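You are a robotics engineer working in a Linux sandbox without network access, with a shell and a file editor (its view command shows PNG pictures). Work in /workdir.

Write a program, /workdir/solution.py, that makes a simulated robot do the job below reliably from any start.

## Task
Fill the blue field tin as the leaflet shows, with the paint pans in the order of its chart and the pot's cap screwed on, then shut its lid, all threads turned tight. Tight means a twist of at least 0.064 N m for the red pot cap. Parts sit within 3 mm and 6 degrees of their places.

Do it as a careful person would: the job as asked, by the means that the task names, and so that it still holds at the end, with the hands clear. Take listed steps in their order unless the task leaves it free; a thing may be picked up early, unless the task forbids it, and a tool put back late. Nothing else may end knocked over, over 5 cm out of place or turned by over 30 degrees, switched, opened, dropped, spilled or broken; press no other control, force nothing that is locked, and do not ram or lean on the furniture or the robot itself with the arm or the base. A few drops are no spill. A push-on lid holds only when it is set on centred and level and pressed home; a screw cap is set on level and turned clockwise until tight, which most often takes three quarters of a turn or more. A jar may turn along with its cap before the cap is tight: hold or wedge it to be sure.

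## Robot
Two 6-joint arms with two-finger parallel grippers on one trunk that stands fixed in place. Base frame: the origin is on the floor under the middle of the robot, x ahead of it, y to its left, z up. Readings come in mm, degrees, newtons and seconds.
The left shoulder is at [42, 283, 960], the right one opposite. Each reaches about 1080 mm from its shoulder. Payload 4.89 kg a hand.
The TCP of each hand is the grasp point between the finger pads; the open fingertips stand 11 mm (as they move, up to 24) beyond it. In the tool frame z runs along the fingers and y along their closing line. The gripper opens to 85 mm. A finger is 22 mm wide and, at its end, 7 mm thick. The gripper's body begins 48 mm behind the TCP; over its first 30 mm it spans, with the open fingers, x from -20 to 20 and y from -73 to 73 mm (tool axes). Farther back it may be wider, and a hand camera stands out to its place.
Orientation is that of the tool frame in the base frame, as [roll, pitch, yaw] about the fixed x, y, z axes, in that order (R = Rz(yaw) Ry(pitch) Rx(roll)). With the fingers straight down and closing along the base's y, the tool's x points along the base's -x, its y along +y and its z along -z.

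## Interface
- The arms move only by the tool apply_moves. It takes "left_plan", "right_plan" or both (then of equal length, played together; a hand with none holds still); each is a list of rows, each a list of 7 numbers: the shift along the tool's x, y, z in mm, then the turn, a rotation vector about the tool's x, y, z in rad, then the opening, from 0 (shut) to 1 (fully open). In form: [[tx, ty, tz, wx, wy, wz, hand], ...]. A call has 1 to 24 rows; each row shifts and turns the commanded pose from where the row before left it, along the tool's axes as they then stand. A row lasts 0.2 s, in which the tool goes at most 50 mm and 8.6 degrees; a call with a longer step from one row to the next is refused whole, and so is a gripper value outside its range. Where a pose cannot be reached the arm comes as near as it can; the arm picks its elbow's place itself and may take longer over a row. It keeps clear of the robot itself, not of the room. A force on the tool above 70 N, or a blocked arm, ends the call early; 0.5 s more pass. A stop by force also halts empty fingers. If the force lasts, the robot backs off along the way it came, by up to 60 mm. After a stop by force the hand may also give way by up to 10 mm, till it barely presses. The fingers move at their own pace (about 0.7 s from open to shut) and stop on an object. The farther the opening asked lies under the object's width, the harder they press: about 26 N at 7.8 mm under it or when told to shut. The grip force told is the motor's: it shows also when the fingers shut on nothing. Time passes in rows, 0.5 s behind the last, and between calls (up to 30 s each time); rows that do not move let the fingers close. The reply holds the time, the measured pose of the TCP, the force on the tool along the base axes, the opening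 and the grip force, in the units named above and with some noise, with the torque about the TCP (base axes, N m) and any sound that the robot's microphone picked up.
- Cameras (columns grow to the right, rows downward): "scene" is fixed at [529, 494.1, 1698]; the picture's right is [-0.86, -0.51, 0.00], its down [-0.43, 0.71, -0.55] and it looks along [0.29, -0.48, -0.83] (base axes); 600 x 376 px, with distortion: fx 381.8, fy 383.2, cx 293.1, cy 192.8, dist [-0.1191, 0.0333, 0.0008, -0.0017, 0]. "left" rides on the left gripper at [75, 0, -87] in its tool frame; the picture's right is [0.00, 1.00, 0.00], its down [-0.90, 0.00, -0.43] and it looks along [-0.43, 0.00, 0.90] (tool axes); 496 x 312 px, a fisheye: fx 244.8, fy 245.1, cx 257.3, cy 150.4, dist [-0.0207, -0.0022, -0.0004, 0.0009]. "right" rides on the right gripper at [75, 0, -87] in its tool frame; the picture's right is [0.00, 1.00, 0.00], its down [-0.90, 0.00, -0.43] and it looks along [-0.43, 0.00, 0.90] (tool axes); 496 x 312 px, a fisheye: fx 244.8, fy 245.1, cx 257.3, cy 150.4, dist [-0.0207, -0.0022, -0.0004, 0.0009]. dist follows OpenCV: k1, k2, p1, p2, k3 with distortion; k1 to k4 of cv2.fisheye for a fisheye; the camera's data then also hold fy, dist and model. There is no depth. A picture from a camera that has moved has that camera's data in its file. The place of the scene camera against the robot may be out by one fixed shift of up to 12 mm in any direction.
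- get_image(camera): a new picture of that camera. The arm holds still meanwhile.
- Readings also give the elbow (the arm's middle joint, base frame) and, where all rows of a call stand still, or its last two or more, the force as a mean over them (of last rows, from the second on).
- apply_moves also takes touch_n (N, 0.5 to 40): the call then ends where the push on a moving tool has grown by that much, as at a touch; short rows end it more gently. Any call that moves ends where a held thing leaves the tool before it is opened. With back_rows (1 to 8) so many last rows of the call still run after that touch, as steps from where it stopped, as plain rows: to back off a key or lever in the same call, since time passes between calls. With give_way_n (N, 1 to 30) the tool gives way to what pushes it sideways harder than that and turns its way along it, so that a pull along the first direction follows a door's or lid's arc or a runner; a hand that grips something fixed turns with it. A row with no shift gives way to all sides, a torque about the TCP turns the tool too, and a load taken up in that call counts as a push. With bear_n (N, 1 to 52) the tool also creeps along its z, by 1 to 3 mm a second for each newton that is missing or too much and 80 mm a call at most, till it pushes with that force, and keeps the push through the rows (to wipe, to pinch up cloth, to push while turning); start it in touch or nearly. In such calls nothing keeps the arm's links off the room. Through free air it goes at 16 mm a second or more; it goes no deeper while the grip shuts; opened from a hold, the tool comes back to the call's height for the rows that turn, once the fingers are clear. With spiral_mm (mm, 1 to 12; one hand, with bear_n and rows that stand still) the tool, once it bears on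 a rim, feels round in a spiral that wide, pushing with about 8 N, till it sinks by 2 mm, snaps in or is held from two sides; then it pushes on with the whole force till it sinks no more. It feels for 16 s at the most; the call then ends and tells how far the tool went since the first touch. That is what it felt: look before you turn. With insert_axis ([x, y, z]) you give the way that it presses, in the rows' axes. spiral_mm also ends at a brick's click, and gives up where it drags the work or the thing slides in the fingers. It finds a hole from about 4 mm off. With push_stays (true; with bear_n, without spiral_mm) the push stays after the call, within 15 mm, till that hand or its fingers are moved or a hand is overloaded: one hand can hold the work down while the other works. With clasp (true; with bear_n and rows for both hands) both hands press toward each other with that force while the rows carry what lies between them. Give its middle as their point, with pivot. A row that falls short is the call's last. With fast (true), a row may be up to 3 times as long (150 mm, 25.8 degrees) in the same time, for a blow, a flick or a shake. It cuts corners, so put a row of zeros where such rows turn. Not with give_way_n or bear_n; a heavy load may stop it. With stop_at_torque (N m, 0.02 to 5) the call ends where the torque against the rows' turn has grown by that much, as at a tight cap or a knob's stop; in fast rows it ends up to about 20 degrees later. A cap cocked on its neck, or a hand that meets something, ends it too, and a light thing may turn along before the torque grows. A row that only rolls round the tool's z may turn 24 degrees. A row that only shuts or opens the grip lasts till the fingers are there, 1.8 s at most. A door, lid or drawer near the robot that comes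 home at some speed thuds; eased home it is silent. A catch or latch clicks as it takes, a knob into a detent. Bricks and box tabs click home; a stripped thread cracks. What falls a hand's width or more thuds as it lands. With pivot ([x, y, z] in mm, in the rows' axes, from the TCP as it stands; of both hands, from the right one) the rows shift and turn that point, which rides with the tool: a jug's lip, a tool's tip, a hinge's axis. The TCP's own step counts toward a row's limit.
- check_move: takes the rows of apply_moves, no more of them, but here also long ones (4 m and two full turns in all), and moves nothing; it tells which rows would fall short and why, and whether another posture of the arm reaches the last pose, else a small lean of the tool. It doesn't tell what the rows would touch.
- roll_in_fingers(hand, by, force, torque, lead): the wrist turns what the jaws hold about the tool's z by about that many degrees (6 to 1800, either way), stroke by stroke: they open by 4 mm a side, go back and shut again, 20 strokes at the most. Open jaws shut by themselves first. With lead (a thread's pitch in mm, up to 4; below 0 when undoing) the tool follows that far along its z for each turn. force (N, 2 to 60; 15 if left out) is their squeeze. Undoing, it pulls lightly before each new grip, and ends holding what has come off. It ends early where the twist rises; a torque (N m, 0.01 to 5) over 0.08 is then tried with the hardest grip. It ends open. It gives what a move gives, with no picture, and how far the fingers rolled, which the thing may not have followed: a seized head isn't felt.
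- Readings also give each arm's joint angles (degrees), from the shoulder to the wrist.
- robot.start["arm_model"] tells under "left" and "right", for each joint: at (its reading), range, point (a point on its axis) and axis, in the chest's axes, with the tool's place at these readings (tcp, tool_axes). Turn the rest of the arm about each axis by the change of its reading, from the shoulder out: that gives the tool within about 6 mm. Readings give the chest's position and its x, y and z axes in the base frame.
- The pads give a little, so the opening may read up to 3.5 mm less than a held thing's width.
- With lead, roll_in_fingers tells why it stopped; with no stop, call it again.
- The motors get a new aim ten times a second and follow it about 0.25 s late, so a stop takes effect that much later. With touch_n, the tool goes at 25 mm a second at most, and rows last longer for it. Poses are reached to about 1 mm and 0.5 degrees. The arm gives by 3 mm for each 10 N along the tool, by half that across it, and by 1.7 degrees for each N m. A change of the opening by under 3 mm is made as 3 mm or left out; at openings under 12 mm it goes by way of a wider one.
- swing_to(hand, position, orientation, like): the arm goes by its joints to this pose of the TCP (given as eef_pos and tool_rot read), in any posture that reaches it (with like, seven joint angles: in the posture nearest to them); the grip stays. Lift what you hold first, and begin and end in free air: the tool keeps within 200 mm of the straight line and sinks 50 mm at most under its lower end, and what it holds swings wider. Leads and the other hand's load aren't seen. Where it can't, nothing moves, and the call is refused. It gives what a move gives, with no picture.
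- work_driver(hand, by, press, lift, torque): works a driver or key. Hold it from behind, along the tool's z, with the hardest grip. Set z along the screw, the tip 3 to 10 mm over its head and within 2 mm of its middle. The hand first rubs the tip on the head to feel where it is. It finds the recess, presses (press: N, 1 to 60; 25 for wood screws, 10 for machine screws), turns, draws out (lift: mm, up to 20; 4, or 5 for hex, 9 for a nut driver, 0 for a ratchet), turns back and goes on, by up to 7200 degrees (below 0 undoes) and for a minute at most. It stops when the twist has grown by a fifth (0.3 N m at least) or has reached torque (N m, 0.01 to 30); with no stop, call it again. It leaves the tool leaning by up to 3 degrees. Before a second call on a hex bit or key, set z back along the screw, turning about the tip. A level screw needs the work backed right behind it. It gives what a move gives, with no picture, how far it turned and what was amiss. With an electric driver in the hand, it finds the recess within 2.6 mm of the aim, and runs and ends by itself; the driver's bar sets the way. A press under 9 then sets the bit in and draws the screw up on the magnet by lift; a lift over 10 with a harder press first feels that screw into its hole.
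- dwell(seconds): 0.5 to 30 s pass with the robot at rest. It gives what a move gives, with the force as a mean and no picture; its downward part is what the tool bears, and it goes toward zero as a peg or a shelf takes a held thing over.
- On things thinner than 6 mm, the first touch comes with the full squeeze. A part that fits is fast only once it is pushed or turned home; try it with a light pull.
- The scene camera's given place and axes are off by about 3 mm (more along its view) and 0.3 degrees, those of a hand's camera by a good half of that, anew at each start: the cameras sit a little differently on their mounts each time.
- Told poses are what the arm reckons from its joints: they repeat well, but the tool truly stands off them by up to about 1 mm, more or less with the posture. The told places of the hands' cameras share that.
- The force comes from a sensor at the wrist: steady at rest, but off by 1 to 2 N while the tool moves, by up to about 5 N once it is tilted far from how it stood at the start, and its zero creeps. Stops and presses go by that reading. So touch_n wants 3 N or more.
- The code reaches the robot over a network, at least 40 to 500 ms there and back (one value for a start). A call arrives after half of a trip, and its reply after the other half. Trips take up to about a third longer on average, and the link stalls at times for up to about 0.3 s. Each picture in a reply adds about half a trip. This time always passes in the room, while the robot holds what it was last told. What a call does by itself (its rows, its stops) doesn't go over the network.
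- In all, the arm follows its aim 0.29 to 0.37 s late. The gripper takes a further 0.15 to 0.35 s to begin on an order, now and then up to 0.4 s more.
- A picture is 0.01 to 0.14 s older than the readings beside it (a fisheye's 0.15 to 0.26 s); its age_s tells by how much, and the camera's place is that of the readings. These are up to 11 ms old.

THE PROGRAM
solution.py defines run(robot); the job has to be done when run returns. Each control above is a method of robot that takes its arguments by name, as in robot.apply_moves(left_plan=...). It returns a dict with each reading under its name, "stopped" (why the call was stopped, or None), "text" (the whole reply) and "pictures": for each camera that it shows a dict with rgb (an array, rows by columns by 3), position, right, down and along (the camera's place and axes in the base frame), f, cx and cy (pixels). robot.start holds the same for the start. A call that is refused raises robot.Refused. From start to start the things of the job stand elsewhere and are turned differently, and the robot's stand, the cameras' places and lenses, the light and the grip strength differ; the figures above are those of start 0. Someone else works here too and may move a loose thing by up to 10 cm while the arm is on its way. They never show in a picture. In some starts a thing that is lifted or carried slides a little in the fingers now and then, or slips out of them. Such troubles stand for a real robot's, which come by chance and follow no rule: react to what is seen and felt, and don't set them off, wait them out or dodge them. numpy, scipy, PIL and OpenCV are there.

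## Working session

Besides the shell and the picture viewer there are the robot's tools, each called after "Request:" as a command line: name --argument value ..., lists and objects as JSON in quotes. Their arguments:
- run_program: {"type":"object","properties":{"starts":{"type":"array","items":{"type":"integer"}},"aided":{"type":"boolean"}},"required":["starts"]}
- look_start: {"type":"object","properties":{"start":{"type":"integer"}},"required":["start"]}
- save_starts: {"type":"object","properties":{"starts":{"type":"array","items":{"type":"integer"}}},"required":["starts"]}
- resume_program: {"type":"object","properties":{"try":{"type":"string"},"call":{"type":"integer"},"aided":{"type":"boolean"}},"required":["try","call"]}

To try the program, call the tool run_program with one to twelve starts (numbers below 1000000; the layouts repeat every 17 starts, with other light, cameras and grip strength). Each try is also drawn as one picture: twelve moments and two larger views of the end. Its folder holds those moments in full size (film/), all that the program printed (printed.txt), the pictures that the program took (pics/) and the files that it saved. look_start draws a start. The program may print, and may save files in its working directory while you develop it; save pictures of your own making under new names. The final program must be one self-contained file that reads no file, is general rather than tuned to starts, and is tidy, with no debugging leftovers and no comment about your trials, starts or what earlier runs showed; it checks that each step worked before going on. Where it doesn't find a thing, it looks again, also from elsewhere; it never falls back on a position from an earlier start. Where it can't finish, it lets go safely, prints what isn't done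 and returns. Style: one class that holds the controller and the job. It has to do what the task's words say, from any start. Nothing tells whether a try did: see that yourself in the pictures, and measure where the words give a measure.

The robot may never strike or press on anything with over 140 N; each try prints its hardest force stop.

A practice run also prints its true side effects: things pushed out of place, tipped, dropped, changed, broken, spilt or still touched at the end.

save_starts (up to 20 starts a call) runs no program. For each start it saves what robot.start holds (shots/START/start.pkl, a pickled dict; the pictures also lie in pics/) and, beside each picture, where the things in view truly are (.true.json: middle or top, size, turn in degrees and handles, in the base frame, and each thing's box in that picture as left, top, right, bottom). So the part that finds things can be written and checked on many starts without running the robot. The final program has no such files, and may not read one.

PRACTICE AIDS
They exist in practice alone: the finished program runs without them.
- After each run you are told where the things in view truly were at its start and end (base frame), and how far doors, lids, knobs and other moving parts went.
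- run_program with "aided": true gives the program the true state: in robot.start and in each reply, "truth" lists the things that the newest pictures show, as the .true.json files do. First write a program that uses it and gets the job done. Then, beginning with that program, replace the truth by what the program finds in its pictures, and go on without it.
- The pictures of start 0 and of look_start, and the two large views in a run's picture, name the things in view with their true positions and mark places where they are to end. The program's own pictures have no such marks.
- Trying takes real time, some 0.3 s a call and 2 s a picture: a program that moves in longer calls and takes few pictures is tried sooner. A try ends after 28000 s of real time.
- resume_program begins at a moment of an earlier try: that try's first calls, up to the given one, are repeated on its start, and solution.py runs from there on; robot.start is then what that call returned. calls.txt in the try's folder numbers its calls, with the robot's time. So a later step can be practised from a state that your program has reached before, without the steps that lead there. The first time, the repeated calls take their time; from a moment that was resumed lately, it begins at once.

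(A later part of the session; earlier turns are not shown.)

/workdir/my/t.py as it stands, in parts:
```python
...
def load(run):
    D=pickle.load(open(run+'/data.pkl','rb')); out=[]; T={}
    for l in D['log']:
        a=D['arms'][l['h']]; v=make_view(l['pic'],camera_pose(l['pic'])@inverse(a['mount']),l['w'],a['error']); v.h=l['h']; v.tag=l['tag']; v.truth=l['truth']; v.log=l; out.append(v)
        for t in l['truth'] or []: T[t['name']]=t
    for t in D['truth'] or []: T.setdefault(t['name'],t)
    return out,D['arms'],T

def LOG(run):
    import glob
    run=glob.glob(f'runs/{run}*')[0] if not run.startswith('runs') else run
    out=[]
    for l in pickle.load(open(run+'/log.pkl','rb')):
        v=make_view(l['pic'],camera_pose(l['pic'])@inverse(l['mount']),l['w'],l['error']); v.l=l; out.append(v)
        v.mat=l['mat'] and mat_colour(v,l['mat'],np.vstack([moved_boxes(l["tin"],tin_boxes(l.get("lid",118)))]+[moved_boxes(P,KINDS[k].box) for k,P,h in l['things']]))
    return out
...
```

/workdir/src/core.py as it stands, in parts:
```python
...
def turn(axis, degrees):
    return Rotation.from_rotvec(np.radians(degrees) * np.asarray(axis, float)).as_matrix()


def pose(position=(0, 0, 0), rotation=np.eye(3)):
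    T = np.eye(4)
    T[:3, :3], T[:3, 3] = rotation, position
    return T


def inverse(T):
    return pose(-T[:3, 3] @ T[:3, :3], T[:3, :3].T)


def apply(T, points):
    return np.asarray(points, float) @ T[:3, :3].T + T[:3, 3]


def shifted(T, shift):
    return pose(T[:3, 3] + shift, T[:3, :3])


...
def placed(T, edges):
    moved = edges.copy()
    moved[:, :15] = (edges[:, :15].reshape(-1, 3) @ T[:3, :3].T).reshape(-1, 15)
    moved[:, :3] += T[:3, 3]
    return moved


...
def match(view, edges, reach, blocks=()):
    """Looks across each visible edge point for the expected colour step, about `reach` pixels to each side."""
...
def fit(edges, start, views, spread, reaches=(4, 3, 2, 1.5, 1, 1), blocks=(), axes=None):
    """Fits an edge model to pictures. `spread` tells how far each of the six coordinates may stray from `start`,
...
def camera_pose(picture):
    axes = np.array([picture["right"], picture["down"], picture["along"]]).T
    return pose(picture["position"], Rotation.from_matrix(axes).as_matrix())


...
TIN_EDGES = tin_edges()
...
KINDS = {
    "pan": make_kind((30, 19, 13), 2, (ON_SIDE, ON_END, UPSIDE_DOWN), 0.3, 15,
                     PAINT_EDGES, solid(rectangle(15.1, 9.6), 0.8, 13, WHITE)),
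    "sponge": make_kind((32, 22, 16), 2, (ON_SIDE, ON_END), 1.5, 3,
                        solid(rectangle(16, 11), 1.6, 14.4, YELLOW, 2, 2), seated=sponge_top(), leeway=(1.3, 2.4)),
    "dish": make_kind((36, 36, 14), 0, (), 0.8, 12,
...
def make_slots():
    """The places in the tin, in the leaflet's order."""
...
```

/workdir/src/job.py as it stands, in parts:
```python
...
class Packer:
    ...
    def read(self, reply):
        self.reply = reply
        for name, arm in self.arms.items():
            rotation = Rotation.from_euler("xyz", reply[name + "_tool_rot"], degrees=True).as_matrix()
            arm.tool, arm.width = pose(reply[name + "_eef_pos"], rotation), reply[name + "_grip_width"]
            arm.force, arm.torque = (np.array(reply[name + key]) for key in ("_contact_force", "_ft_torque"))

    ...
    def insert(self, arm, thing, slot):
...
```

```bash
cd /workdir && cat > my/b4.py <<'E'
import sys; sys.path.insert(0,'my')
from t import *
import glob,re
for r in sorted(glob.glob('runs/02[4679]*')):
    try: N=open(r+'/notes.txt').read().split('\n'); L=pickle.load(open(r+'/log.pkl','rb'))
    except Exception: continue
    c=[x for x in N if 'check brush' in x]
    if not c: continue
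    n=int(re.search(r'p(\d+)',c[-1]).group(1))
    tin=None
    print(r[5:],c[-1][17:50])
    for i,l in enumerate(L):
        T={t['name']:t for t in l['truth'] or []}
        tin=T.get('blue field tin',tin)
        b=[t for k,t in T.items() if 'brush' in k]
        if i>=n-4:
            me=[l['held'] is not None and (camera_pose(l['pic'])@inverse(l['mount'])@l['held']) if h else P for k,P,h in l['things'] if k=='brush']
            P=pose(tin['centre'],turn(Z,tin['yaw']+90)); 
            print('   ',i-n,len(T),'truth',b and apply(inverse(P),b[0]['centre'])+11*Z,'mine',apply(inverse(l['tin']),me[0][:3,3]),'tin err',l['tin'][:2,3]-tin['centre'][:2])
E
python my/b4.py 2>&1 | head -80
```

```text
024_start54 heck brush 0.82 [-1.  -0.3 -0.3 -
    -4 16 truth [] mine [110.39 241.27  11.14] tin err [-1.3  -0.84]
    -3 16 truth [] mine [112.62 240.69  41.7 ] tin err [-1.3  -0.84]
    -2 16 truth [] mine [ 1.29 11.65 38.61] tin err [-1.3  -0.84]
    -1 16 truth [] mine [-0.43 11.99 19.23] tin err [-0.84  0.21]
    0 16 truth [] mine [-0.43 11.99 19.23] tin err [-0.84  0.21]
    1 16 truth [] mine [ 0.  12.  20.3] tin err [-0.49 -0.29]
024_start59 heck brush 0.87 [-0.8  0.3 -0.1 -
    -4 16 truth [] mine [114.49 241.21  10.13] tin err [-1.72 -1.58]
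    -3 16 truth [] mine [113.33 240.46  40.37] tin err [-1.72 -1.58]
    -2 16 truth [] mine [-2.09 10.39 39.67] tin err [-1.72 -1.58]
    -1 16 truth [] mine [ 0.41 12.45 20.03] tin err [-1.72  0.08]
    0 16 truth [] mine [ 0.41 12.45 20.03] tin err [-1.72  0.08]
    1 16 truth [] mine [ 0.  12.  20.3] tin err [-1.86 -0.1 ]
026_start51 heck brush 0.86 [-0.8  0.2 -0.2 -
    -4 16 truth [] mine [104.41 222.38  10.53] tin err [-1.31  1.01]
    -3 16 truth [] mine [104.17 221.98  40.53] tin err [-1.31  1.01]
    -2 16 truth [] mine [-1.27 10.4  39.68] tin err [-1.31  1.01]
    -1 16 truth [] mine [ 0.82 12.09 20.53] tin err [-1.07 -0.44]
    0 16 truth [] mine [ 0.82 12.09 20.53] tin err [-1.07 -0.44]
    1 16 truth [] mine [ 0.  12.  20.3] tin err [-1.22 -0.31]
026_start55 heck brush 0.83 [-0.5 -0.2 -0.1 -
    -4 16 truth [] mine [110.5  236.35  10.67] tin err [-1.94  0.35]
    -3 16 truth [] mine [112.09 237.45  41.  ] tin err [-1.94  0.35]
    -2 16 truth [] mine [ 1.32 12.08 38.66] tin err [-1.94  0.35]
    -1 16 truth [] mine [-0.73 11.56 18.43] tin err [-1.4   1.03]
    0 16 truth [] mine [-0.73 11.56 18.43] tin err [-1.4   1.03]
    1 16 truth [] mine [ 0.  12.  20.3] tin err [-1.08  0.94]
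026_start57 heck brush 0.84 [-0.9 -0.2 -0.3 -
    -4 16 truth [] mine [114.02 241.45  10.63] tin err [-0.97 -0.63]
    -3 16 truth [] mine [115.58 241.    42.33] tin err [-0.97 -0.63]
    -2 16 truth [] mine [ 1.5  11.7  39.72] tin err [-0.97 -0.63]
    -1 16 truth [] mine [-0.11 12.17 19.82] tin err [-1.23 -0.  ]
    0 16 truth [] mine [-0.11 12.17 19.82] tin err [-1.23 -0.  ]
    1 16 truth [] mine [-0.  12.  20.3] tin err [-1.36  0.3 ]
026_start58 heck brush 0.83 [-0.  -0.2 -0.2 -
    -4 16 truth [] mine [114.46 239.73  10.32] tin err [-1.13  0.23]
    -3 16 truth [] mine [114.72 241.15  40.56] tin err [-1.13  0.23]
    -2 16 truth [] mine [-0.07 13.68 39.63] tin err [-1.13  0.23]
    -1 16 truth [] mine [-0.58 11.41 18.69] tin err [-1.43  0.74]
    0 16 truth [] mine [-0.58 11.41 18.69] tin err [-1.43  0.74]
    1 16 truth [] mine [-0.  12.  20.3] tin err [-1.04  0.61]
026_start60 heck brush 0.82 [-0.9 -0.2  0.5 -
    -4 16 truth [] mine [111.87 236.95  10.58] tin err [-1.51  0.94]
    -3 16 truth [] mine [113.59 236.66  41.28] tin err [-2.51  0.94]
    -2 16 truth [] mine [ 2.79 12.22 40.36] tin err [-2.51  0.94]
    -1 16 truth [] mine [-1.1  12.02 18.85] tin err [-0.98  1.41]
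    0 16 truth [] mine [-1.1  12.02 18.85] tin err [-0.98  1.41]
    1 16 truth [] mine [ 0.  12.  20.3] tin err [-0.47  1.77]
027_start61 heck brush 0.86 [ 0.4  0.1 -0.5 -
    -4 16 truth [] mine [110.48 236.33  11.35] tin err [-1.46 -0.86]
    -3 16 truth [] mine [110.44 238.17  40.63] tin err [-1.46 -0.86]
    -2 16 truth [] mine [-0.72 12.43 40.17] tin err [-1.46 -0.86]
    -1 16 truth [] mine [ 0.61 11.21 19.85] tin err [-2.84 -0.98]
    0 16 truth [] mine [ 0.61 11.21 19.85] tin err [-2.84 -0.98]
    1 16 truth [] mine [ 0.  12.  20.3] tin err [-2.73 -0.55]
027_start63 heck brush 0.85 [-1.4  0.3  0.3 -
    -4 16 truth [] mine [116.83 248.29  10.32] tin err [-1.06  0.19]
    -3 16 truth [] mine [117.41 245.99  40.96] tin err [-1.06  0.19]
    -2 16 truth [] mine [ 1.31 10.69 39.25] tin err [-1.06  0.19]
    -1 16 truth [] mine [-0.68 11.78 20.08] tin err [-1.41 -1.45]
    0 16 truth [] mine [-0.68 11.78 20.08] tin err [-1.41 -1.45]
    1 16 truth [] mine [ 0.  12.  20.3] tin err [-0.98 -1.46]
027_start64 heck brush 0.82 [-2.3 -0.1 -0.6  
    -4 16 truth [] mine [112.49 240.98  10.3 ] tin err [-1.06 -0.21]
    -3 16 truth [] mine [111.66 239.82  40.79] tin err [-2.06 -0.21]
    -2 16 truth [] mine [ 0.56 10.09 39.87] tin err [-2.06 -0.21]
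    -1 16 truth [] mine [ 0.17 11.98 18.49] tin err [-0.35 -0.78]
    0 16 truth [] mine [ 0.17 11.98 18.49] tin err [-0.35 -0.78]
    1 16 truth [] mine [ 0.  12.  20.3] tin err [ 0.07 -0.95]
027_start66 heck brush 0.89 [-0.6 -0.1 -0.2 -
    -4 16 truth [] mine [112.35 238.35  10.68] tin err [-0.63  0.64]
    -3 16 truth [] mine [113.44 237.85  39.58] tin err [-0.63  0.64]
    -2 16 truth [] mine [ 0.65 12.25 38.49] tin err [-0.63  0.64]
    -1 16 truth [] mine [-0.63 11.97 20.33] tin err [-1.36 -1.35]
    0 16 truth [] mine [-0.63 11.97 20.33] tin err [-1.36 -1.35]
    1 16 truth [] mine [-0.  12.  20.3] tin err [-1.03 -1.47]
027_start67 heck brush 0.84 [-0.1  0.2 -0.1 -
    -4 16 truth [] mine [114.2  238.13  10.44] tin err [-1.16 -0.65]
    -3 16 truth [] mine [113.99 239.4   41.32] tin err [-1.16 -0.65]
```

```bash
cd /workdir && cat > my/b5.py <<'E'
import sys; sys.path.insert(0,'my')
from t import *
import glob,re
E=KINDS['brush'].edges; ends=np.abs(E[:,3])<0.5
rows=[]
for r in sorted(glob.glob('runs/02[79]*')+glob.glob('runs/031*')):
    N=open(r+'/notes.txt').read().split('\n'); c=[x for x in N if 'check brush' in x]
    if not c: continue
    L=LOG(r); n=int(re.search(r'p(\d+)',c[0]).group(1)); out=[]
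    for i in (n-4,n-3,n-2,n-1,n,n+1):
        v=L[i]; l=L[i+1].l if i<n-1 else v.l
        if i==n-4:
            T=v.tool@L[i+1].l['held']; T=shifted(T,45*v.tool[:3,2])
        elif i<n-1: T=v.tool@(l['held'] if l['held'] is not None else v.l['held'])
        else:
            tin=fit(TIN_EDGES,l['tin'],[v],[3,3,.01,.01,.01,1.5],(3,2,1.5,1,1)).pose; T=tin@make_slots()[-1].pose
        T=fit(E[~ends],T,[v],[.01,2,.3,.01,.5,1],(3,2,1.5,1),axes=T[:3,:3]).pose
        o=[]
        for x in (85,-20,-40):
            e=E[ends&(np.abs(E[:,0]-x)<.1)]; p,nm,off,tr=match(v,placed(T,e),4)
            g=nm@T[:3,0]; ok=(tr>.5)&(np.abs(g)>.6*np.abs(g).max()) if len(g) else []
            o.append('%4.1f'%np.median((off/g)[ok]) if np.sum(ok)>1 else '  - ')
        out.append(' '.join(o))
    print(r[5:].ljust(12),c[0][33:40],' | '.join(out))
E
python my/b5.py
```

```text
027_start61  [ 0.4    3.9  2.2  1.7 |  0.2  0.0 -0.0 | -0.6 -0.0 -0.0 | -1.3  0.4  0.7 | -0.9  0.5  0.7 | -0.7  0.2  0.7
027_start63  [-1.4    1.0 -5.9 -6.3 | -0.1 -0.2  0.1 | -0.2 -0.2  0.1 | -1.8 -1.8 -1.3 | -1.7 -2.0 -1.4 | -2.5 -1.8 -1.2
027_start64  [-2.3 -  6.2  4.8  4.3 |  0.9  0.1 -0.0 |  0.1  0.1 -0.1 | -4.2 -2.5 -2.0 | -4.3 -2.3 -2.0 | -3.3 -2.2 -1.6
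027_start66  [-0.6 -  2.2 -1.1 -1.5 | -0.1 -0.4  0.1 | -0.2 -0.2  0.1 | -0.7 -0.7 -0.1 | -0.8 -0.7 -0.2 | -1.7 -0.9 -0.4
027_start67  [-0.1    5.5  2.3  1.6 |  0.2 -0.0 -0.0 | -0.3 -0.0 -0.0 | -1.4  0.0  0.6 | -0.8  0.3  0.9 | -0.2  0.3  0.6
027_start69  [-1.6    6.6  3.9  2.7 |  2.0  0.2 -0.1 |  1.1  0.1 -0.1 | -3.0 -1.4 -1.0 | -2.4 -0.8 -0.7 | -2.0 -1.2 -0.8
027_start70  [ 1.7 -  2.7  1.1  0.4 |  0.4  0.1 -0.1 |  0.1  0.1 -0.1 |  0.5  2.3  2.5 |  0.8  2.5  2.5 |  0.9  2.0  2.6
029_start68  [-1.8    5.8  4.4  3.4 |  0.9  0.1 -0.0 | -0.0  0.0 -0.0 | -3.2 -1.5 -1.2 | -2.6 -1.0 -0.8 | -2.6 -1.7 -0.9
029_start71  [-1.7    5.8   -   2.1 |  0.9  0.1 -0.1 | -0.5  0.1 -0.1 | -2.9 -1.7 -1.3 | -2.8 -1.4 -1.3 | -2.2 -1.6 -1.1
029_start73  [ 1.  -  0.5 -0.8 -1.1 |  0.2 -0.1 -0.0 | -1.0 -0.1  0.0 |  0.1  1.3  1.9 |  0.1  1.3  1.9 |  0.8  1.3  2.2
029_start75  [ 0.2 - -0.2 -0.3  0.4 | -0.1 -0.3  0.1 | -0.2 -0.2  0.1 | -0.3 -0.2  0.4 | -0.3 -0.2  0.6 | -1.3 -0.1  0.3
029_start76  [-2.7 -  3.8  2.3  2.2 |  0.4  0.0 -0.0 | -0.6  0.0  0.0 | -4.0 -2.7 -2.1 | -3.1 -2.7 -2.0 | -3.5 -2.9 -2.2
029_start77  [-1.2    1.1  0.9  1.2 | -0.0 -0.3  0.0 | -0.1 -0.5 -0.1 | -1.6 -1.4 -0.8 | -1.8 -1.7 -1.4 | -2.8 -2.1 -1.2
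029_start80  [-1.4    1.4  5.1  4.1 |  0.3  0.1 -0.0 | -0.1  0.1  0.0 | -2.9 -1.5 -1.2 | -3.2 -1.4 -1.1 | -1.8 -1.0 -0.9
029_start82  [-1.7    1.8 -1.0 -1.4 | -0.0 -0.1  0.1 | -0.0 -0.2  0.1 | -2.1 -2.2 -1.9 | -2.1 -2.3 -2.2 | -3.4 -2.5 -1.9
029_start96  [ 1.8    3.3 -2.9 -3.9 |  0.4 -0.0 -0.1 |  0.4 -0.1 -0.1 |  1.4  1.6  1.5 |  1.7  1.8  1.9 |  0.5  1.6  1.9
031_start103 [ 0.5   -1.3 -4.0 -7.0 | -0.2 -0.3  0.1 | -0.2 -0.1  0.2 |  0.4  0.4  0.9 |  0.4  0.4  0.6 | -0.6  0.4  0.4
031_start104 [-0.9 -  3.2  1.8  1.3 |  0.1 -0.0 -0.0 | -0.1  0.0  0.0 | -2.2 -0.4 -0.3 | -2.2 -0.4 -0.2 | -1.4 -0.8  0.1
031_start105 [-0.5 -  1.9  0.4  0.1 |  0.1  0.0 -0.1 | -0.4  0.0 -0.1 | -2.3 -0.3  0.2 | -1.1  0.2  0.4 | -0.9  0.0  0.4
031_start106 [-1.4 - -0.7 -5.9 -6.7 | -0.0 -0.2  0.0 | -0.0 -0.2  0.1 | -1.6 -1.6 -1.4 | -1.7 -1.8 -1.3 | -2.9 -1.7 -1.7
031_start108 [-0.3 -  1.5  0.3  0.3 |  0.6  0.0 -0.1 |  0.0  0.1 -0.1 | -1.6 -0.3  0.2 | -1.0 -0.1  0.2 | -0.7 -0.3  0.6
031_start112 [-0.2    2.3 -1.1 -1.8 |  0.6  0.0 -0.1 |  0.1  0.0 -0.1 | -2.4 -0.2  0.5 | -1.8 -0.2  0.4 | -1.1 -0.0  0.6
031_start113 [-2.3 -  3.2   -   1.9 |  0.5  0.0 -0.0 | -0.4 -0.0 -0.1 | -3.8 -2.2 -1.7 | -3.5 -2.2 -1.8 | -3.0 -1.6 -1.2
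031_start115 [ 0.7    1.5 -0.8 -1.0 |  0.1  0.1 -0.1 | -0.3  0.1 -0.1 | -0.0  1.1  1.6 | -0.2  1.0  1.4 | -0.3  1.2  1.5
031_start118 [-1.     2.1  4.1  2.8 |  0.0  0.1 -0.1 | -0.2  0.0 -0.1 | -2.3 -0.3  0.1 | -1.6  0.1  0.4 | -1.3  0.0  0.5
031_start130 [-0.8   -0.9 -3.4 -3.9 | -0.0 -0.2 -0.0 | -0.1 -0.3 -0.1 | -1.3 -1.1 -1.1 | -1.0 -0.9 -0.7 | -1.9 -1.4 -0.7
```

```bash
cd /workdir && cat > my/b6.py <<'E'
import sys; sys.path.insert(0,'my')
from t import *
import glob,re
E=KINDS['brush'].edges; ends=np.abs(E[:,3])<0.5
D=[]
for r in sorted(glob.glob('runs/02[79]*')+glob.glob('runs/031*')):
    N=open(r+'/notes.txt').read().split('\n'); k=[i for i,x in enumerate(N) if 'check brush' in x]
    if not k: continue
    c=N[k[0]]; p=[x for x in N[:k[0]] if 'pressed' in x][-1]; pz=float(re.findall(r'\[([^\]]*)\]',p)[1].split()[2]); py=float(re.findall(r'\[([^\]]*)\]',p)[1].split()[1])
    L=LOG(r); n=int(re.search(r'p(\d+)',c).group(1)); ax=float(re.findall(r'\[([^\]]*)\]',c)[0].split()[0])
    v=L[n-2]; H=v.l['held']; flip=np.sign(H[0,0]); out=[]
    for sz in (.5,2):
        f=fit(E,v.tool@H,[v],[2,.4,sz,.5,3,1],(5,3,2,1.5,1,1),axes=v.tool[:3,:3]); out.append((inverse(v.tool)@f.pose)[[0,2],3])
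    print(r[5:].ljust(12),v.l['h'],'flip',flip,'axial %.1f'%ax,'dz %.1f'%pz,'dy %.1f'%py,H[[0,2],3],out,'pitch %.1f'%np.degrees(H[2,0]))
    D.append((flip,ax,pz,py))
D=np.array(D); 
for f in (1,-1):
    d=D[D[:,0]==f]; print(f,len(d),np.polyfit(d[:,2],d[:,1],1),np.corrcoef(d[:,2],d[:,1])[0,1])
E
python my/b6.py
```

```text
027_start61  left flip -1.0 axial 0.4 dz -0.4 dy -0.8 [ 1.26 23.97] [array([ 1.39, 23.93]), array([ 1.43, 23.78])] pitch -0.1
027_start63  left flip 1.0 axial -1.4 dz -0.2 dy -0.4 [ 1.3  23.34] [array([ 1.24, 23.36]), array([ 1.26, 23.37])] pitch 0.2
027_start64  left flip -1.0 axial -2.3 dz -1.8 dy 0.1 [-1.78 23.49] [array([-1.72, 23.38]), array([-1.49, 22.96])] pitch -0.3
027_start66  left flip 1.0 axial -0.6 dz 0.0 dy -0.1 [ 0.27 23.41] [array([ 0.26, 23.32]), array([ 0.24, 23.32])] pitch 0.4
027_start67  left flip -1.0 axial -0.1 dz -1.1 dy 0.1 [ 0.85 23.73] [array([ 0.91, 23.67]), array([ 1.1, 23.3])] pitch -0.4
027_start69  left flip -1.0 axial -1.6 dz -0.5 dy -0.1 [-1.31 23.32] [array([-1.27, 23.22]), array([-0.99, 22.66])] pitch 1.2
027_start70  left flip -1.0 axial 1.7 dz -0.7 dy 0.1 [ 1.46 23.71] [array([ 1.56, 23.6 ]), array([ 1.74, 23.18])] pitch -0.2
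029_start68  left flip -1.0 axial -1.8 dz -0.9 dy 0.1 [-1.31 23.93] [array([-1.28, 23.86]), array([-1.1 , 23.59])] pitch 0.2
029_start71  left flip -1.0 axial -1.7 dz -1.3 dy -0.1 [-1.05 23.98] [array([-0.9, 23.9]), array([-0.63, 23.42])] pitch 0.7
029_start73  left flip -1.0 axial 1.0 dz -1.3 dy 0.1 [ 1.59 24.41] [array([ 1.77, 24.36]), array([ 1.87, 24.09])] pitch 0.2
029_start75  left flip 1.0 axial 0.2 dz -0.5 dy -0.2 [-0.19 23.48] [array([-0.26, 23.48]), array([-0.26, 23.61])] pitch 0.2
029_start76  left flip -1.0 axial -2.7 dz -2.1 dy 0.1 [-2.14 23.92] [array([-2.02, 23.86]), array([-1.76, 23.4 ])] pitch -0.7
029_start77  left flip 1.0 axial -1.2 dz -0.5 dy -0.5 [ 0.78 24.02] [array([ 0.75, 23.97]), array([ 0.79, 23.88])] pitch 0.3
029_start80  left flip -1.0 axial -1.4 dz -0.8 dy -0.0 [-1.99 24.28] [array([-1.91, 24.13]), array([-1.56, 23.44])] pitch -0.2
029_start82  left flip 1.0 axial -1.7 dz 0.0 dy -0.2 [ 1.56 23.3 ] [array([ 1.55, 23.31]), array([ 1.54, 23.34])] pitch -0.3
029_start96  left flip 1.0 axial 1.8 dz -0.5 dy -0.3 [ 0.34 23.08] [array([ 0.86, 22.63]), array([ 1.  , 22.36])] pitch 9.7
031_start103 left flip 1.0 axial 0.5 dz -0.2 dy -0.4 [-0.77 23.98] [array([-0.78, 23.92]), array([-0.8 , 23.89])] pitch 0.5
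031_start104 left flip -1.0 axial -0.9 dz -0.9 dy 0.2 [-0.96 23.88] [array([-0.93, 23.83]), array([-0.81, 23.61])] pitch -0.8
031_start105 left flip -1.0 axial -0.5 dz -1.7 dy -0.5 [-0.06 23.72] [array([ 0.05, 23.62]), array([ 0.34, 23.11])] pitch -0.0
031_start106 left flip 1.0 axial -1.4 dz 0.1 dy -0.3 [ 0.74 24.2 ] [array([ 0.74, 24.14]), array([ 0.75, 24.12])] pitch 0.5
031_start108 left flip -1.0 axial -0.3 dz -1.7 dy 0.0 [ 0.26 23.74] [array([ 0.38, 23.59]), array([ 0.76, 22.88])] pitch -0.5
031_start112 left flip -1.0 axial -0.2 dz -2.4 dy -0.6 [ 0.83 23.56] [array([ 0.95, 23.43]), array([ 1.31, 22.76])] pitch -0.6
031_start113 left flip -1.0 axial -2.3 dz -1.9 dy -0.4 [-1.17 24.4 ] [array([-1.01, 24.3 ]), array([-0.72, 23.75])] pitch -0.8
031_start115 left flip -1.0 axial 0.7 dz -1.0 dy -0.5 [ 0.36 23.69] [array([ 0.49, 23.55]), array([ 0.81, 22.94])] pitch -0.6
031_start118 left flip -1.0 axial -1.0 dz -1.0 dy 0.4 [-0.58 23.75] [array([-0.46, 23.67]), array([-0.29, 23.35])] pitch -0.1
031_start130 left flip 1.0 axial -0.8 dz -0.5 dy 0.2 [-8.68 23.31] [array([-8.7 , 23.15]), array([-8.68, 23.07])] pitch 10.7
1 9 [-2.26 -1.09] -0.49618245487409046
-1 17 [0.73 0.16] 0.3347164753789064
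```

```bash
cd /workdir; ls; wc -l src/*.py; cat build.sh final.sh; cat src/head.py
```

```text
build.sh
final.sh
my
pics
runs
shots
solution.py
src
start0
  702 src/core.py
   39 src/dev.py
   17 src/dev0.py
    5 src/head.py
 1012 src/job.py
   90 src/job0.py
 1865 total
cd /workdir; cat src/core.py src/job.py src/dev.py $1 > solution.py; python -c "import ast;ast.parse(open('solution.py').read())"
cd /workdir; cat src/head.py src/core.py src/job.py | grep -v '#dev$' > ${1:-solution.py}; python -c "import ast;ast.parse(open('${1:-solution.py}').read())"
"""Fills the watercolour field tin as its leaflet shows, screws the pot's cap on and shuts the lid.

Things are measured by fitting edge models to the pictures of the hand cameras. Lengths are in mm, angles in degrees,
and poses are 4 x 4 matrices in the base frame. The tin's frame lies under its middle, with x toward the hinge.
"""
```

```bash
cd /workdir; sed -n 1,420p src/job.py
```

```text
HANDS = {"left": 1, "right": -1}
CARRY = 34.0
FOUND = 0.5
STROKE = 100.0
WRIST = 172.0
SEATED = 1.3
SQUEEZE = 6.0
TIGHT = 0.11
SPARE = 8.0


class Setback(Exception):
    """A step did not go as it should; the text tells what was seen or felt."""


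class Packer:
    def __init__(self, robot):
        self.robot = robot
        self.arms = {}
        for name, side in HANDS.items():
            shoulder = np.add(robot.start["chest position"], robot.start["arm_model"][name]["point"][0])
            self.arms[name] = SimpleNamespace(name=name, side=side, shoulder=shoulder, opening=85.0,
                                              error=np.eye(4), level=None, load=None, held=None)
        self.read(robot.start)
        for arm in self.arms.values():
            arm.aim = arm.tool
            arm.mount = inverse(arm.tool) @ camera_pose(robot.start["pictures"][arm.name])
        self.arm = self.arms["left"]
        self.tin = self.mat = self.record = self.holder = None
        self.leaflet, self.fixtures, self.things, self.doubts, self.slots = [], [], [], [], make_slots()
        self.lid = LID_OPEN

    # ---- moving and looking ----

    def read(self, reply):
        self.reply = reply
        for name, arm in self.arms.items():
            rotation = Rotation.from_euler("xyz", reply[name + "_tool_rot"], degrees=True).as_matrix()
            arm.tool, arm.width = pose(reply[name + "_eef_pos"], rotation), reply[name + "_grip_width"]
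            arm.force, arm.torque = (np.array(reply[name + key]) for key in ("_contact_force", "_ft_torque"))

    def move(self, arm, *path, step=40.0, degrees=8.0, rest=0, **options):
        """Moves the hand through the poses, halting at each. Tells whether it got there without a stop."""
        poses = [arm.aim]
        for k, target in enumerate(path):
            poses += poses[-1:] * (k > 0) + self.between(arm, poses[-1], target, step, degrees)
        return self.play(arm, poses[1:] + poses[-1:] * rest, **options)

    def between(self, arm, A, B, step, degrees):
        """Poses on the way from A to B, turning the way round that the wrist allows."""
        ends = []
        for T in (A, B):
            (lean, yaw), wrist = lean_and_yaw(T), self.wrist(arm, T)
            ends.append(np.r_[T[:3, 3], lean, yaw + 360 * round((wrist.heading + wrist.roll - yaw) / 360)])
        change = ends[1] - ends[0]
        rows = max(np.linalg.norm(change[:3]) / step, (np.linalg.norm(change[3:6]) + abs(change[6])) / degrees)
        return [pose(p[:3], turn(p[3:6], 1) @ turn(Z, p[6]) @ DOWN)
                for p in np.linspace(*ends, max(1, int(np.ceil(rows))) + 1)[1:]]

    def play(self, arm, poses, **options):
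        """Sends one row for each pose; a push (bear_n) goes straight down. Tells whether nothing stopped the hand."""
        steps = [untwist(inverse(a) @ b) for a, b in zip([arm.aim] + poses, poses)]
        rows = [[*map(float, d[:3]), *map(float, np.radians(d[3:])), float(arm.opening) / 85] for d in steps]
        pushes = "bear_n" in options
        if pushes:
            options["insert_axis"] = (-arm.aim[2, :3]).tolist()
        for k in range(0, len(rows), 24):
            try:
                self.read(self.robot.apply_moves(**{arm.name + "_plan": rows[k:k + 24]}, **options))
            except self.robot.Refused as refusal:
                arm.aim = arm.tool
                raise Setback(f"a move was refused ({refusal})") from refusal
            short = not pushes and np.linalg.norm(arm.tool[:3, 3] - poses[:k + 24][-1][:3, 3]) > 15
            if short or self.reply["stopped"] or "out of reach" in self.reply["text"]:
                arm.aim = arm.tool
                return False
        arm.aim = arm.tool if pushes else poses[-1]
        return True

    def go(self, arm, *path, **options):
        if not self.move(arm, *path, **options):
            raise Setback(f"the {arm.name} hand did not get through: {self.reply['stopped'] or 'out of reach'}")

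    def feel(self, arm, target, step, touch_n):
        """Goes toward a pose. Gives the hand's place at a touch that a second try bears out; None if it got there."""
        touch = None
        while not self.move(arm, target, step=step, touch_n=touch_n):
            self.note("felt", (arm.tool[:3, 3] - target[:3, 3]), arm.force)  #dev
            if touch is not None and (arm.tool[:3, 3] - touch) @ unit(target[:3, 3] - touch) < 1.5:
                return touch
            touch = arm.tool[:3, 3]

    def trim(self, arm):
        """Takes out what the hand is off from its aim."""
        target = arm.aim
        for _ in range(2):
            error = untwist(inverse(arm.tool) @ target)
            if np.linalg.norm(error[:3]) < 0.5 and np.linalg.norm(error[3:]) < 0.7:
                break
            arm.aim = arm.tool
            self.go(arm, target, rest=1)

    def set_grip(self, arm, opening):
        arm.opening = min(85.0, opening)
        if not self.move(arm, rest=1):
            self.move(arm, rest=1)

    def look(self, arm):
        picture = self.robot.get_image(camera=arm.name)["pictures"][arm.name]
        view = make_view(picture, camera_pose(picture) @ inverse(arm.mount), arm.width, arm.error)
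        view.mat = self.mat and mat_colour(view, self.mat, self.blocks(self.things))
        self.log(arm, picture)  #dev
        return view

    def look_from(self, arm, T, opening=85.0):
        """Takes a picture from the pose, or from a near one that the hand can get to."""
        arm.opening = opening
        inward = unit((arm.shoulder - T[:3, 3]) * [1, 1, 0])
        self.travel(arm, *(self.eased(arm, shifted(T, d * (Z + inward))) for d in (0, 20, 40)))
        return self.look(arm)

    def eased(self, arm, T):
        """A pose near the given one that is within reach and clear."""
        for _ in range(60):
            outward, roll = unit((T[:3, 3] - arm.shoulder) * [1, 1, 0]), self.wrist(arm, T).roll
            hand = self.hand_boxes(arm, T, gripper_boxes(arm.opening))
            if abs(roll) > WRIST - SPARE:
                T = T @ pose(rotation=turn(Z, 3 * np.sign(roll)))
            elif not self.reaches(arm, T, SPARE):
                leaning = pose(T[:3, 3], turn(np.cross(outward, Z), 4) @ T[:3, :3])
                T = leaning if lean_of(T) < 22 else shifted(T, -8 * outward)
            elif self.tin is not None and gap(hand, self.obstacles()) < 8:
                T = shifted(T, 8 * Z)
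            else:
                break
        return T

    def wrist(self, arm, T):
        """For a pose of the hand: the heading of the arm, the roll of its last joint, and the joint at which the
        forearm meets the wrist, with its y axis across the arm."""
        centre = T[:3, 3] - 242 * T[:3, 2]
        x, y, _ = centre - arm.shoulder
        heading = np.arctan2(y, x) + arm.side * np.arcsin(min(1, 133.9 / np.hypot(x, y)))
        across = np.array([-np.sin(heading), np.cos(heading), 0])
        link = unit(np.cross(T[:3, 2], across))
        roll = np.arctan2(-link @ T[:3, 1], -link @ T[:3, 0])
        return SimpleNamespace(heading=np.degrees(heading), roll=np.degrees(roll),
                               joint=pose(centre - 99.7 * link, np.c_[link, across, np.cross(link, across)]))

    def reaches(self, arm, T, spare=0):
        """Whether the arm, with its elbow up, reaches a pose with something to spare (mm and half degrees)."""
        wrist = self.wrist(arm, T)
        stretch = np.linalg.norm(np.cross(wrist.joint[:3, 3] - arm.shoulder, wrist.joint[:3, 1]))
        return stretch < 812 - spare and abs(wrist.roll) < WRIST - spare / 2

    def hand_boxes(self, arm, T, body):
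        """The boxes of a hand at a pose, with those of its wrist."""
        joints = box(-60, 60, -50 * arm.side, 185 * arm.side, -50, 50, self.wrist(arm, T).joint)
        return np.vstack([moved_boxes(T, body), joints])

    def blocks(self, things):
        """The boxes of the tin and of some parts."""
        return np.vstack([moved_boxes(self.tin, tin_boxes(self.lid)), boxes_of(things)])

    def obstacles(self, *without):
        others = [t for t in self.things if not any(t is w for w in without)]
        holder = [self.hand_boxes(self.holder, self.holder.tool, gripper_boxes(LID_JAWS))] if self.holder else []
        return np.vstack([self.blocks(others), *self.fixtures, *holder])

    def ways(self, start, target):
        """Ways from one pose to another, the plain ones first: straight, over the top, round the front of the lid,
        and the same after drawing the hand back at either end."""
        def in_front(T):
            return shifted(T, -max(0, apply(inverse(self.tin), T[:3, 3])[0] + 20) * self.tin[:3, 0])

        for out, back in sorted(itertools.product((0, 70, 150), repeat=2), key=sum):
            ends = backed_off(start, out), backed_off(target, back)
            top = max(T[2, 3] for T in ends)
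            for level in (None, top, top + 30, self.tin[2, 3] + 175, top + 70, top + 130):
                a, b = (T if level is None else pose([*T[:2, 3], level], T[:3, :3]) for T in ends)
                for detour in ([], [in_front(a)], [in_front(b)], [in_front(a), in_front(b)]):
                    path = [start, ends[0], a, *detour, b, ends[1], target]
                    yield [q for p, q in zip(path, path[1:]) if not np.allclose(p, q)] or [target]

    def route(self, arm, start, target, body, world):
        """The first way between two poses that keeps the boxes of the hand clear; None if there is none."""
        def clearance(T):
            return gap(self.hand_boxes(arm, T, body), world)

        need, spare = min(6, clearance(start), clearance(target)) - 0.5, 0 if self.reaches(arm, start) else -9
        for path in self.ways(start, target):
            poses = (T for p, q in zip([start] + path, path) for T in self.between(arm, p, q, 8, 5))
            if all(self.reaches(arm, T, spare) and clearance(T) > need for T in poses):
                return path

    def travel(self, arm, *targets):
        """Goes to the first of the poses to which a way keeps the hand and its load clear of everything known."""
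        if self.tin is None:
            return self.go(arm, targets[0], rest=2)
        body = gripper_boxes(max(arm.opening, arm.width))
        if arm.load:
            body = np.vstack([body, moved_boxes(arm.held, KINDS[arm.load.kind].box)])
        for target in targets:
            path = self.route(arm, arm.aim, target, body, self.obstacles(arm.load))
            if path:
                return self.go(arm, *path, step=30 if arm.load else 40, rest=2)
        raise Setback(f"the {arm.name} hand has no free way")

    def use(self, arm):
        """Makes room for one arm and takes over the height of the mat as that arm has felt it."""
        if self.arm is not arm and self.arm is not self.holder:
            self.travel(self.arm, self.waiting_pose(self.arm))
        self.arm = arm
        if arm.level is not None:
            self.mat.pose[2, 3] = arm.level
            self.set_tin(shifted(self.tin, (arm.level - self.tin[2, 3]) * Z))

    def other(self, arm):
        return self.arms["right" if arm.name == "left" else "left"]

    def waiting_pose(self, arm):
        _, y, z = (0, 0, 790) if self.mat is None else self.mat.pose[:3, 3]
        return downward([470, y + 450 * arm.side, z + 250])

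    def may_work(self, arm, point):
        """Whether the hand can work at a point without getting near the other, waiting hand."""
        return arm is not self.holder and arm.side * apply(inverse(self.mat.pose), point)[1] > -240

    def serves(self, arm, point):
        """Whether the hand can work at a point from straight above."""
        return self.may_work(arm, point) and all(self.reaches(arm, downward(point + z * Z), SPARE) for z in (15, 80))

    # ---- finding things ----

    def facing(self):
        """1 if the open tin faces the robot, -1 if it has its hinge toward the robot."""
        return np.sign(self.tin[0, 0])

    def over_tin(self, arm, x, y, z, yaw=0):
        """A pose of the hand in the tin's frame, with y counted toward the arm's own side."""
        return self.tin @ downward([x, y * arm.side * self.facing(), z], yaw)

    def yaw_over_tin(self, T):
        return lean_and_yaw(inverse(self.tin) @ T)[1]

    def in_tin(self, T):
        return bool((np.abs(apply(inverse(self.tin), T[:3, 3])[:2]) < [62, 117]).all())

    def behind_lid(self, half_width=190):
        return area_at(self.tin, 160, 0, 120, half_width)

    def set_tin(self, tin):
        for thing in self.things:
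            if self.in_tin(thing.pose):
                thing.pose = tin @ inverse(self.tin) @ thing.pose
        self.tin = tin

    def search_tin(self, arm):
        """Looks for the tin from high up, from several places if need be, and once more from above where it seems
        to be. The camera looks along the hinge, so that the chart shows whichever way round the tin stands."""
        height = arm.level or 760

        def look_at(x, y, z):
            found = find_tin(self.look_from(arm, downward([x, y, height + z], -90 * arm.side), arm.opening), height)
            self.note("search tin", found.support, found.evidence, None if found.pose is None else (found.pose[:3, 3], round(yaw_of(found.pose))))  #dev
            return found

        for x, y in ((750, 80), (700, -40), (820, -20), (660, 130), (800, 180), (600, 0), (750, -140)):
            rough = look_at(x, y * arm.side, 290)
            if rough.pose is not None:
                found = look_at(*rough.pose[:2, 3], 235)
                if found.support > FOUND:
                    found.pose[2, 3] = arm.level or found.pose[2, 3]
                    return self.set_tin(found.pose)
        raise Setback("the tin is not to be seen")

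    def track_tin(self, views, spread=3.0, height=0.01):
        """Measures the tin's pose anew, helped by the pans that sit in it; fails if it is not where it was."""
        filled = [slot for slot in self.slots if slot.kind == "pan" and slot.thing]
        seated = [placed(shifted(slot.pose, -6.5 * Z), PAINT_EDGES[::2]) for slot in filled]
        found = fit(np.vstack([TIN_EDGES, *seated]), self.tin, views,
                    [spread, spread, height, 0.01, 0.01, spread / 2], (5, 3, 2, 1.5, 1, 1),
                    moved_boxes(pose(-2 * Z), boxes_of(self.things)))
        self.note("tin", found.support, untwist(inverse(self.tin) @ found.pose)[[0, 1, 5]])  #dev
        if found.support > FOUND:
            self.set_tin(found.pose)
        return found.support > FOUND

    def calibrate_arm(self, arm):
        """Measures how the hand's camera sits, and feels the height of the tin's floor. Fails if the tin moves."""
        views = []
        for y, z, yaw in ((20, 180, 0), (10, 75, 85), (10, 75, 0), (10, 75, -85)):
            views.append(self.look_from(arm, self.over_tin(arm, -20, y, z, yaw), 38))
            if not self.track_tin(views[-1:], 6, 5):
                return False
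        tin, _, support = calibrate(views, self.tin, False)
        spot = tin @ downward([-27 * self.facing(), 0.8, FLOOR + fingertip(38)])
        self.travel(arm, shifted(spot, 45 * Z))
        self.go(arm, shifted(spot, 12 * Z), rest=1)
        touch = self.feel(arm, shifted(spot, -10 * Z), 1.5, 4)
        self.go(arm, shifted(spot, 45 * Z))
        if touch is None:
            return False
        tin[2, 3] = touch[2] - fingertip(arm.width) - FLOOR
        self.tin, arm.error, support = calibrate(views, tin, True)
        self.note("calibrated", untwist(self.tin), untwist(arm.error), support)  #dev
        views.append(self.look_from(arm, self.tin @ downward([35, 12, 165])))
        if not (support > FOUND and self.track_tin(views[-1:])):
            return False
        arm.level, arm.chart = self.tin[2, 3], (self.tin.copy(), [views[0], views[-1]])
        return True

    def survey_views(self, arm, frame, again=0):
        places = ([(-30, 200, 175, 0), (-30, 370, 175, 0), (30, 285, 175, 0)],
                  [(0, 190, 140, -50), (60, 260, 140, 60), (0, 440, 160, 0), (-50, 300, 140, 0)],
                  [(-50, 60, 190, 0), (50, 200, 170, -70), (40, 420, 170, 40), (-60, 480, 200, 0)])[again % 3]
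        return [self.look_from(arm, frame @ downward([x, y * arm.side, z], yaw * arm.side)) for x, y, z, yaw in places]

    def side_of(self, arm):
        return area_at(self.mat.pose, 35, 250 * arm.side, 195, 250)

    def take_stock(self, area, views):
        """Replaces what is known of the loose parts in an area by what the views show."""
        views, blocks = [v for v in views if v.mat is not None], self.blocks([])
        seen = []
        for view in views:
            for spot in spots(view, self.mat, area, np.vstack([blocks, *self.leaflet])):
                if spot.width > 8 and 15 < spot.length < 190 and not self.in_tin(pose(spot.point)) and all(
                        np.linalg.norm(spot.point - s.point) > 6 for s in seen):
                    seen.append(spot)
        found = [recognise("brush", brush_guesses(s, self.mat), views, blocks) for s in seen
                 if s.length > 80 and s.width < 35]
        found += [recognise(kind, guesses(kind, s, self.mat), views, blocks) for s in seen if s.length < 62
                  for kind in KINDS if kind != "brush"]
        self.things = [t for t in self.things if self.in_tin(t.pose) or over_edge(area, t.pose[:3, 3]) > 0]
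        for thing in sorted(found, key=lambda f: -f.evidence):
            if thing.support > FOUND and thing.evidence > 8:
                self.add(thing, views)

    def add(self, thing, views):
        """Takes up a newly seen part, unless something known is in its place or close looks there have failed."""
        if gap(boxes_of([thing]), np.vstack([self.blocks(self.things), *self.leaflet])) < -6:
            return
        if thing.kind != "pan" and any(t.kind == thing.kind for t in self.things):
            return
        if sum(np.linalg.norm(thing.pose[:3, 3] - point) < 10 for point in self.doubts) > 1:
            return
        self.refit(thing, views)
        self.things.append(thing)
        self.note("found", thing.kind, apply(inverse(self.tin), thing.pose[:3, 3]), tilt_of(thing.pose), thing.support)  #dev

    def look_inside(self, arm, side):
        """A record of the tin's contents: two views from above one of its ends."""
        for _ in range(2):
            views = [self.look_from(arm, self.tin @ downward([x, 20 * side, 85], -yaw * side))
                     for x, yaw in ((-35, 75), (15, 105))]
            if self.track_tin(views):
                return SimpleNamespace(arm=arm, side=side, tin=self.tin.copy(), views=views)
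            self.search_tin(arm)
        raise Setback("the tin cannot be measured")

    def search_inside(self, lost):
        """Looks for a part that has fallen into the tin, where the tin differs from its last record."""
        arm = self.record.arm
        self.open_lid()
        self.use(arm)
        now = self.look_inside(arm, self.record.side)
        spot = new_spot(self.record, now)
        self.note("new spot", spot and (apply(inverse(self.tin), spot.point), spot.length, spot.width))  #dev
        if spot is not None:
            views = now.views + [self.look_from(arm, downward(spot.point + 75 * Z, yaw)) for yaw in (75 * now.side, 0)]
            found = recognise(lost.kind, fallen_guesses(lost.kind, spot), views, self.blocks(self.things), 3)
            self.note("inside", found.support, found.evidence, untwist(inverse(self.tin) @ found.pose), tilt_of(found.pose))  #dev
            found.paint = lost.paint
            if found.support > FOUND:
                self.add(found, views)

    def refit(self, thing, views):
        """Measures the pose of a lying part anew, helped by what it must be lying on."""
        edges, blocks = KINDS[thing.kind].edges, self.blocks([t for t in self.things if t is not thing])
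        reaches = (5, 3, 2, 1.5, 1, 1)
        best = fit(edges, thing.pose, views, [3, 3, 1.5, 4, 4, 6], reaches, blocks)
        thing.flat = thing.kind == "brush"
        if not thing.flat and not self.in_tin(thing.pose):
            best.evidence -= 8 + 0.2 * abs(best.evidence)
            for T, flat in [*rests(thing.kind, best.pose, self.mat), *rests(thing.kind, thing.pose, self.mat)]:
                spread = [3, 3, 0.1, 0.1, 0.1, 6] if flat else [3, 3, 0.3, 2, 2, 6]
                found = fit(edges, T, views, spread, reaches, blocks)
                found.evidence += 5 * flat
                if found.evidence > best.evidence:
                    best, thing.flat = found, flat
        thing.pose, thing.support = best.pose, best.support
        paint = paint_of(thing.pose, views, blocks)
        thing.paint = thing.paint if paint is None else paint

    def arms_near(self, T):
        """Both arms, first the one on whose side of the mat the pose lies."""
        return sorted(self.arms.values(), key=lambda arm: -arm.side * apply(inverse(self.mat.pose), T[:3, 3])[1])

    def prepare(self):
        """Finds the tin, the mat, the leaflet and the parts, and reads the chart in the lid."""
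        left, right = self.arms.values()
        self.park()
        self.arm, self.things = left, []
        self.search_tin(left)
        frame, surveys = self.tin @ pose(40 * X, turn(Z, 90 - 90 * self.facing())), {}
        for arm in (left, right):
            self.arm = arm
            for attempt in itertools.count():
                if self.calibrate_arm(arm):
                    break
                if attempt == 3:
                    raise Setback("the tin could not be measured")
                self.search_tin(arm)
            surveys[arm.name] = self.survey_views(arm, frame)
            if arm is left:
                self.travel(arm, frame @ downward([-90, 340, 175]))
        views, blocks = sum(surveys.values(), []), self.blocks([])
```

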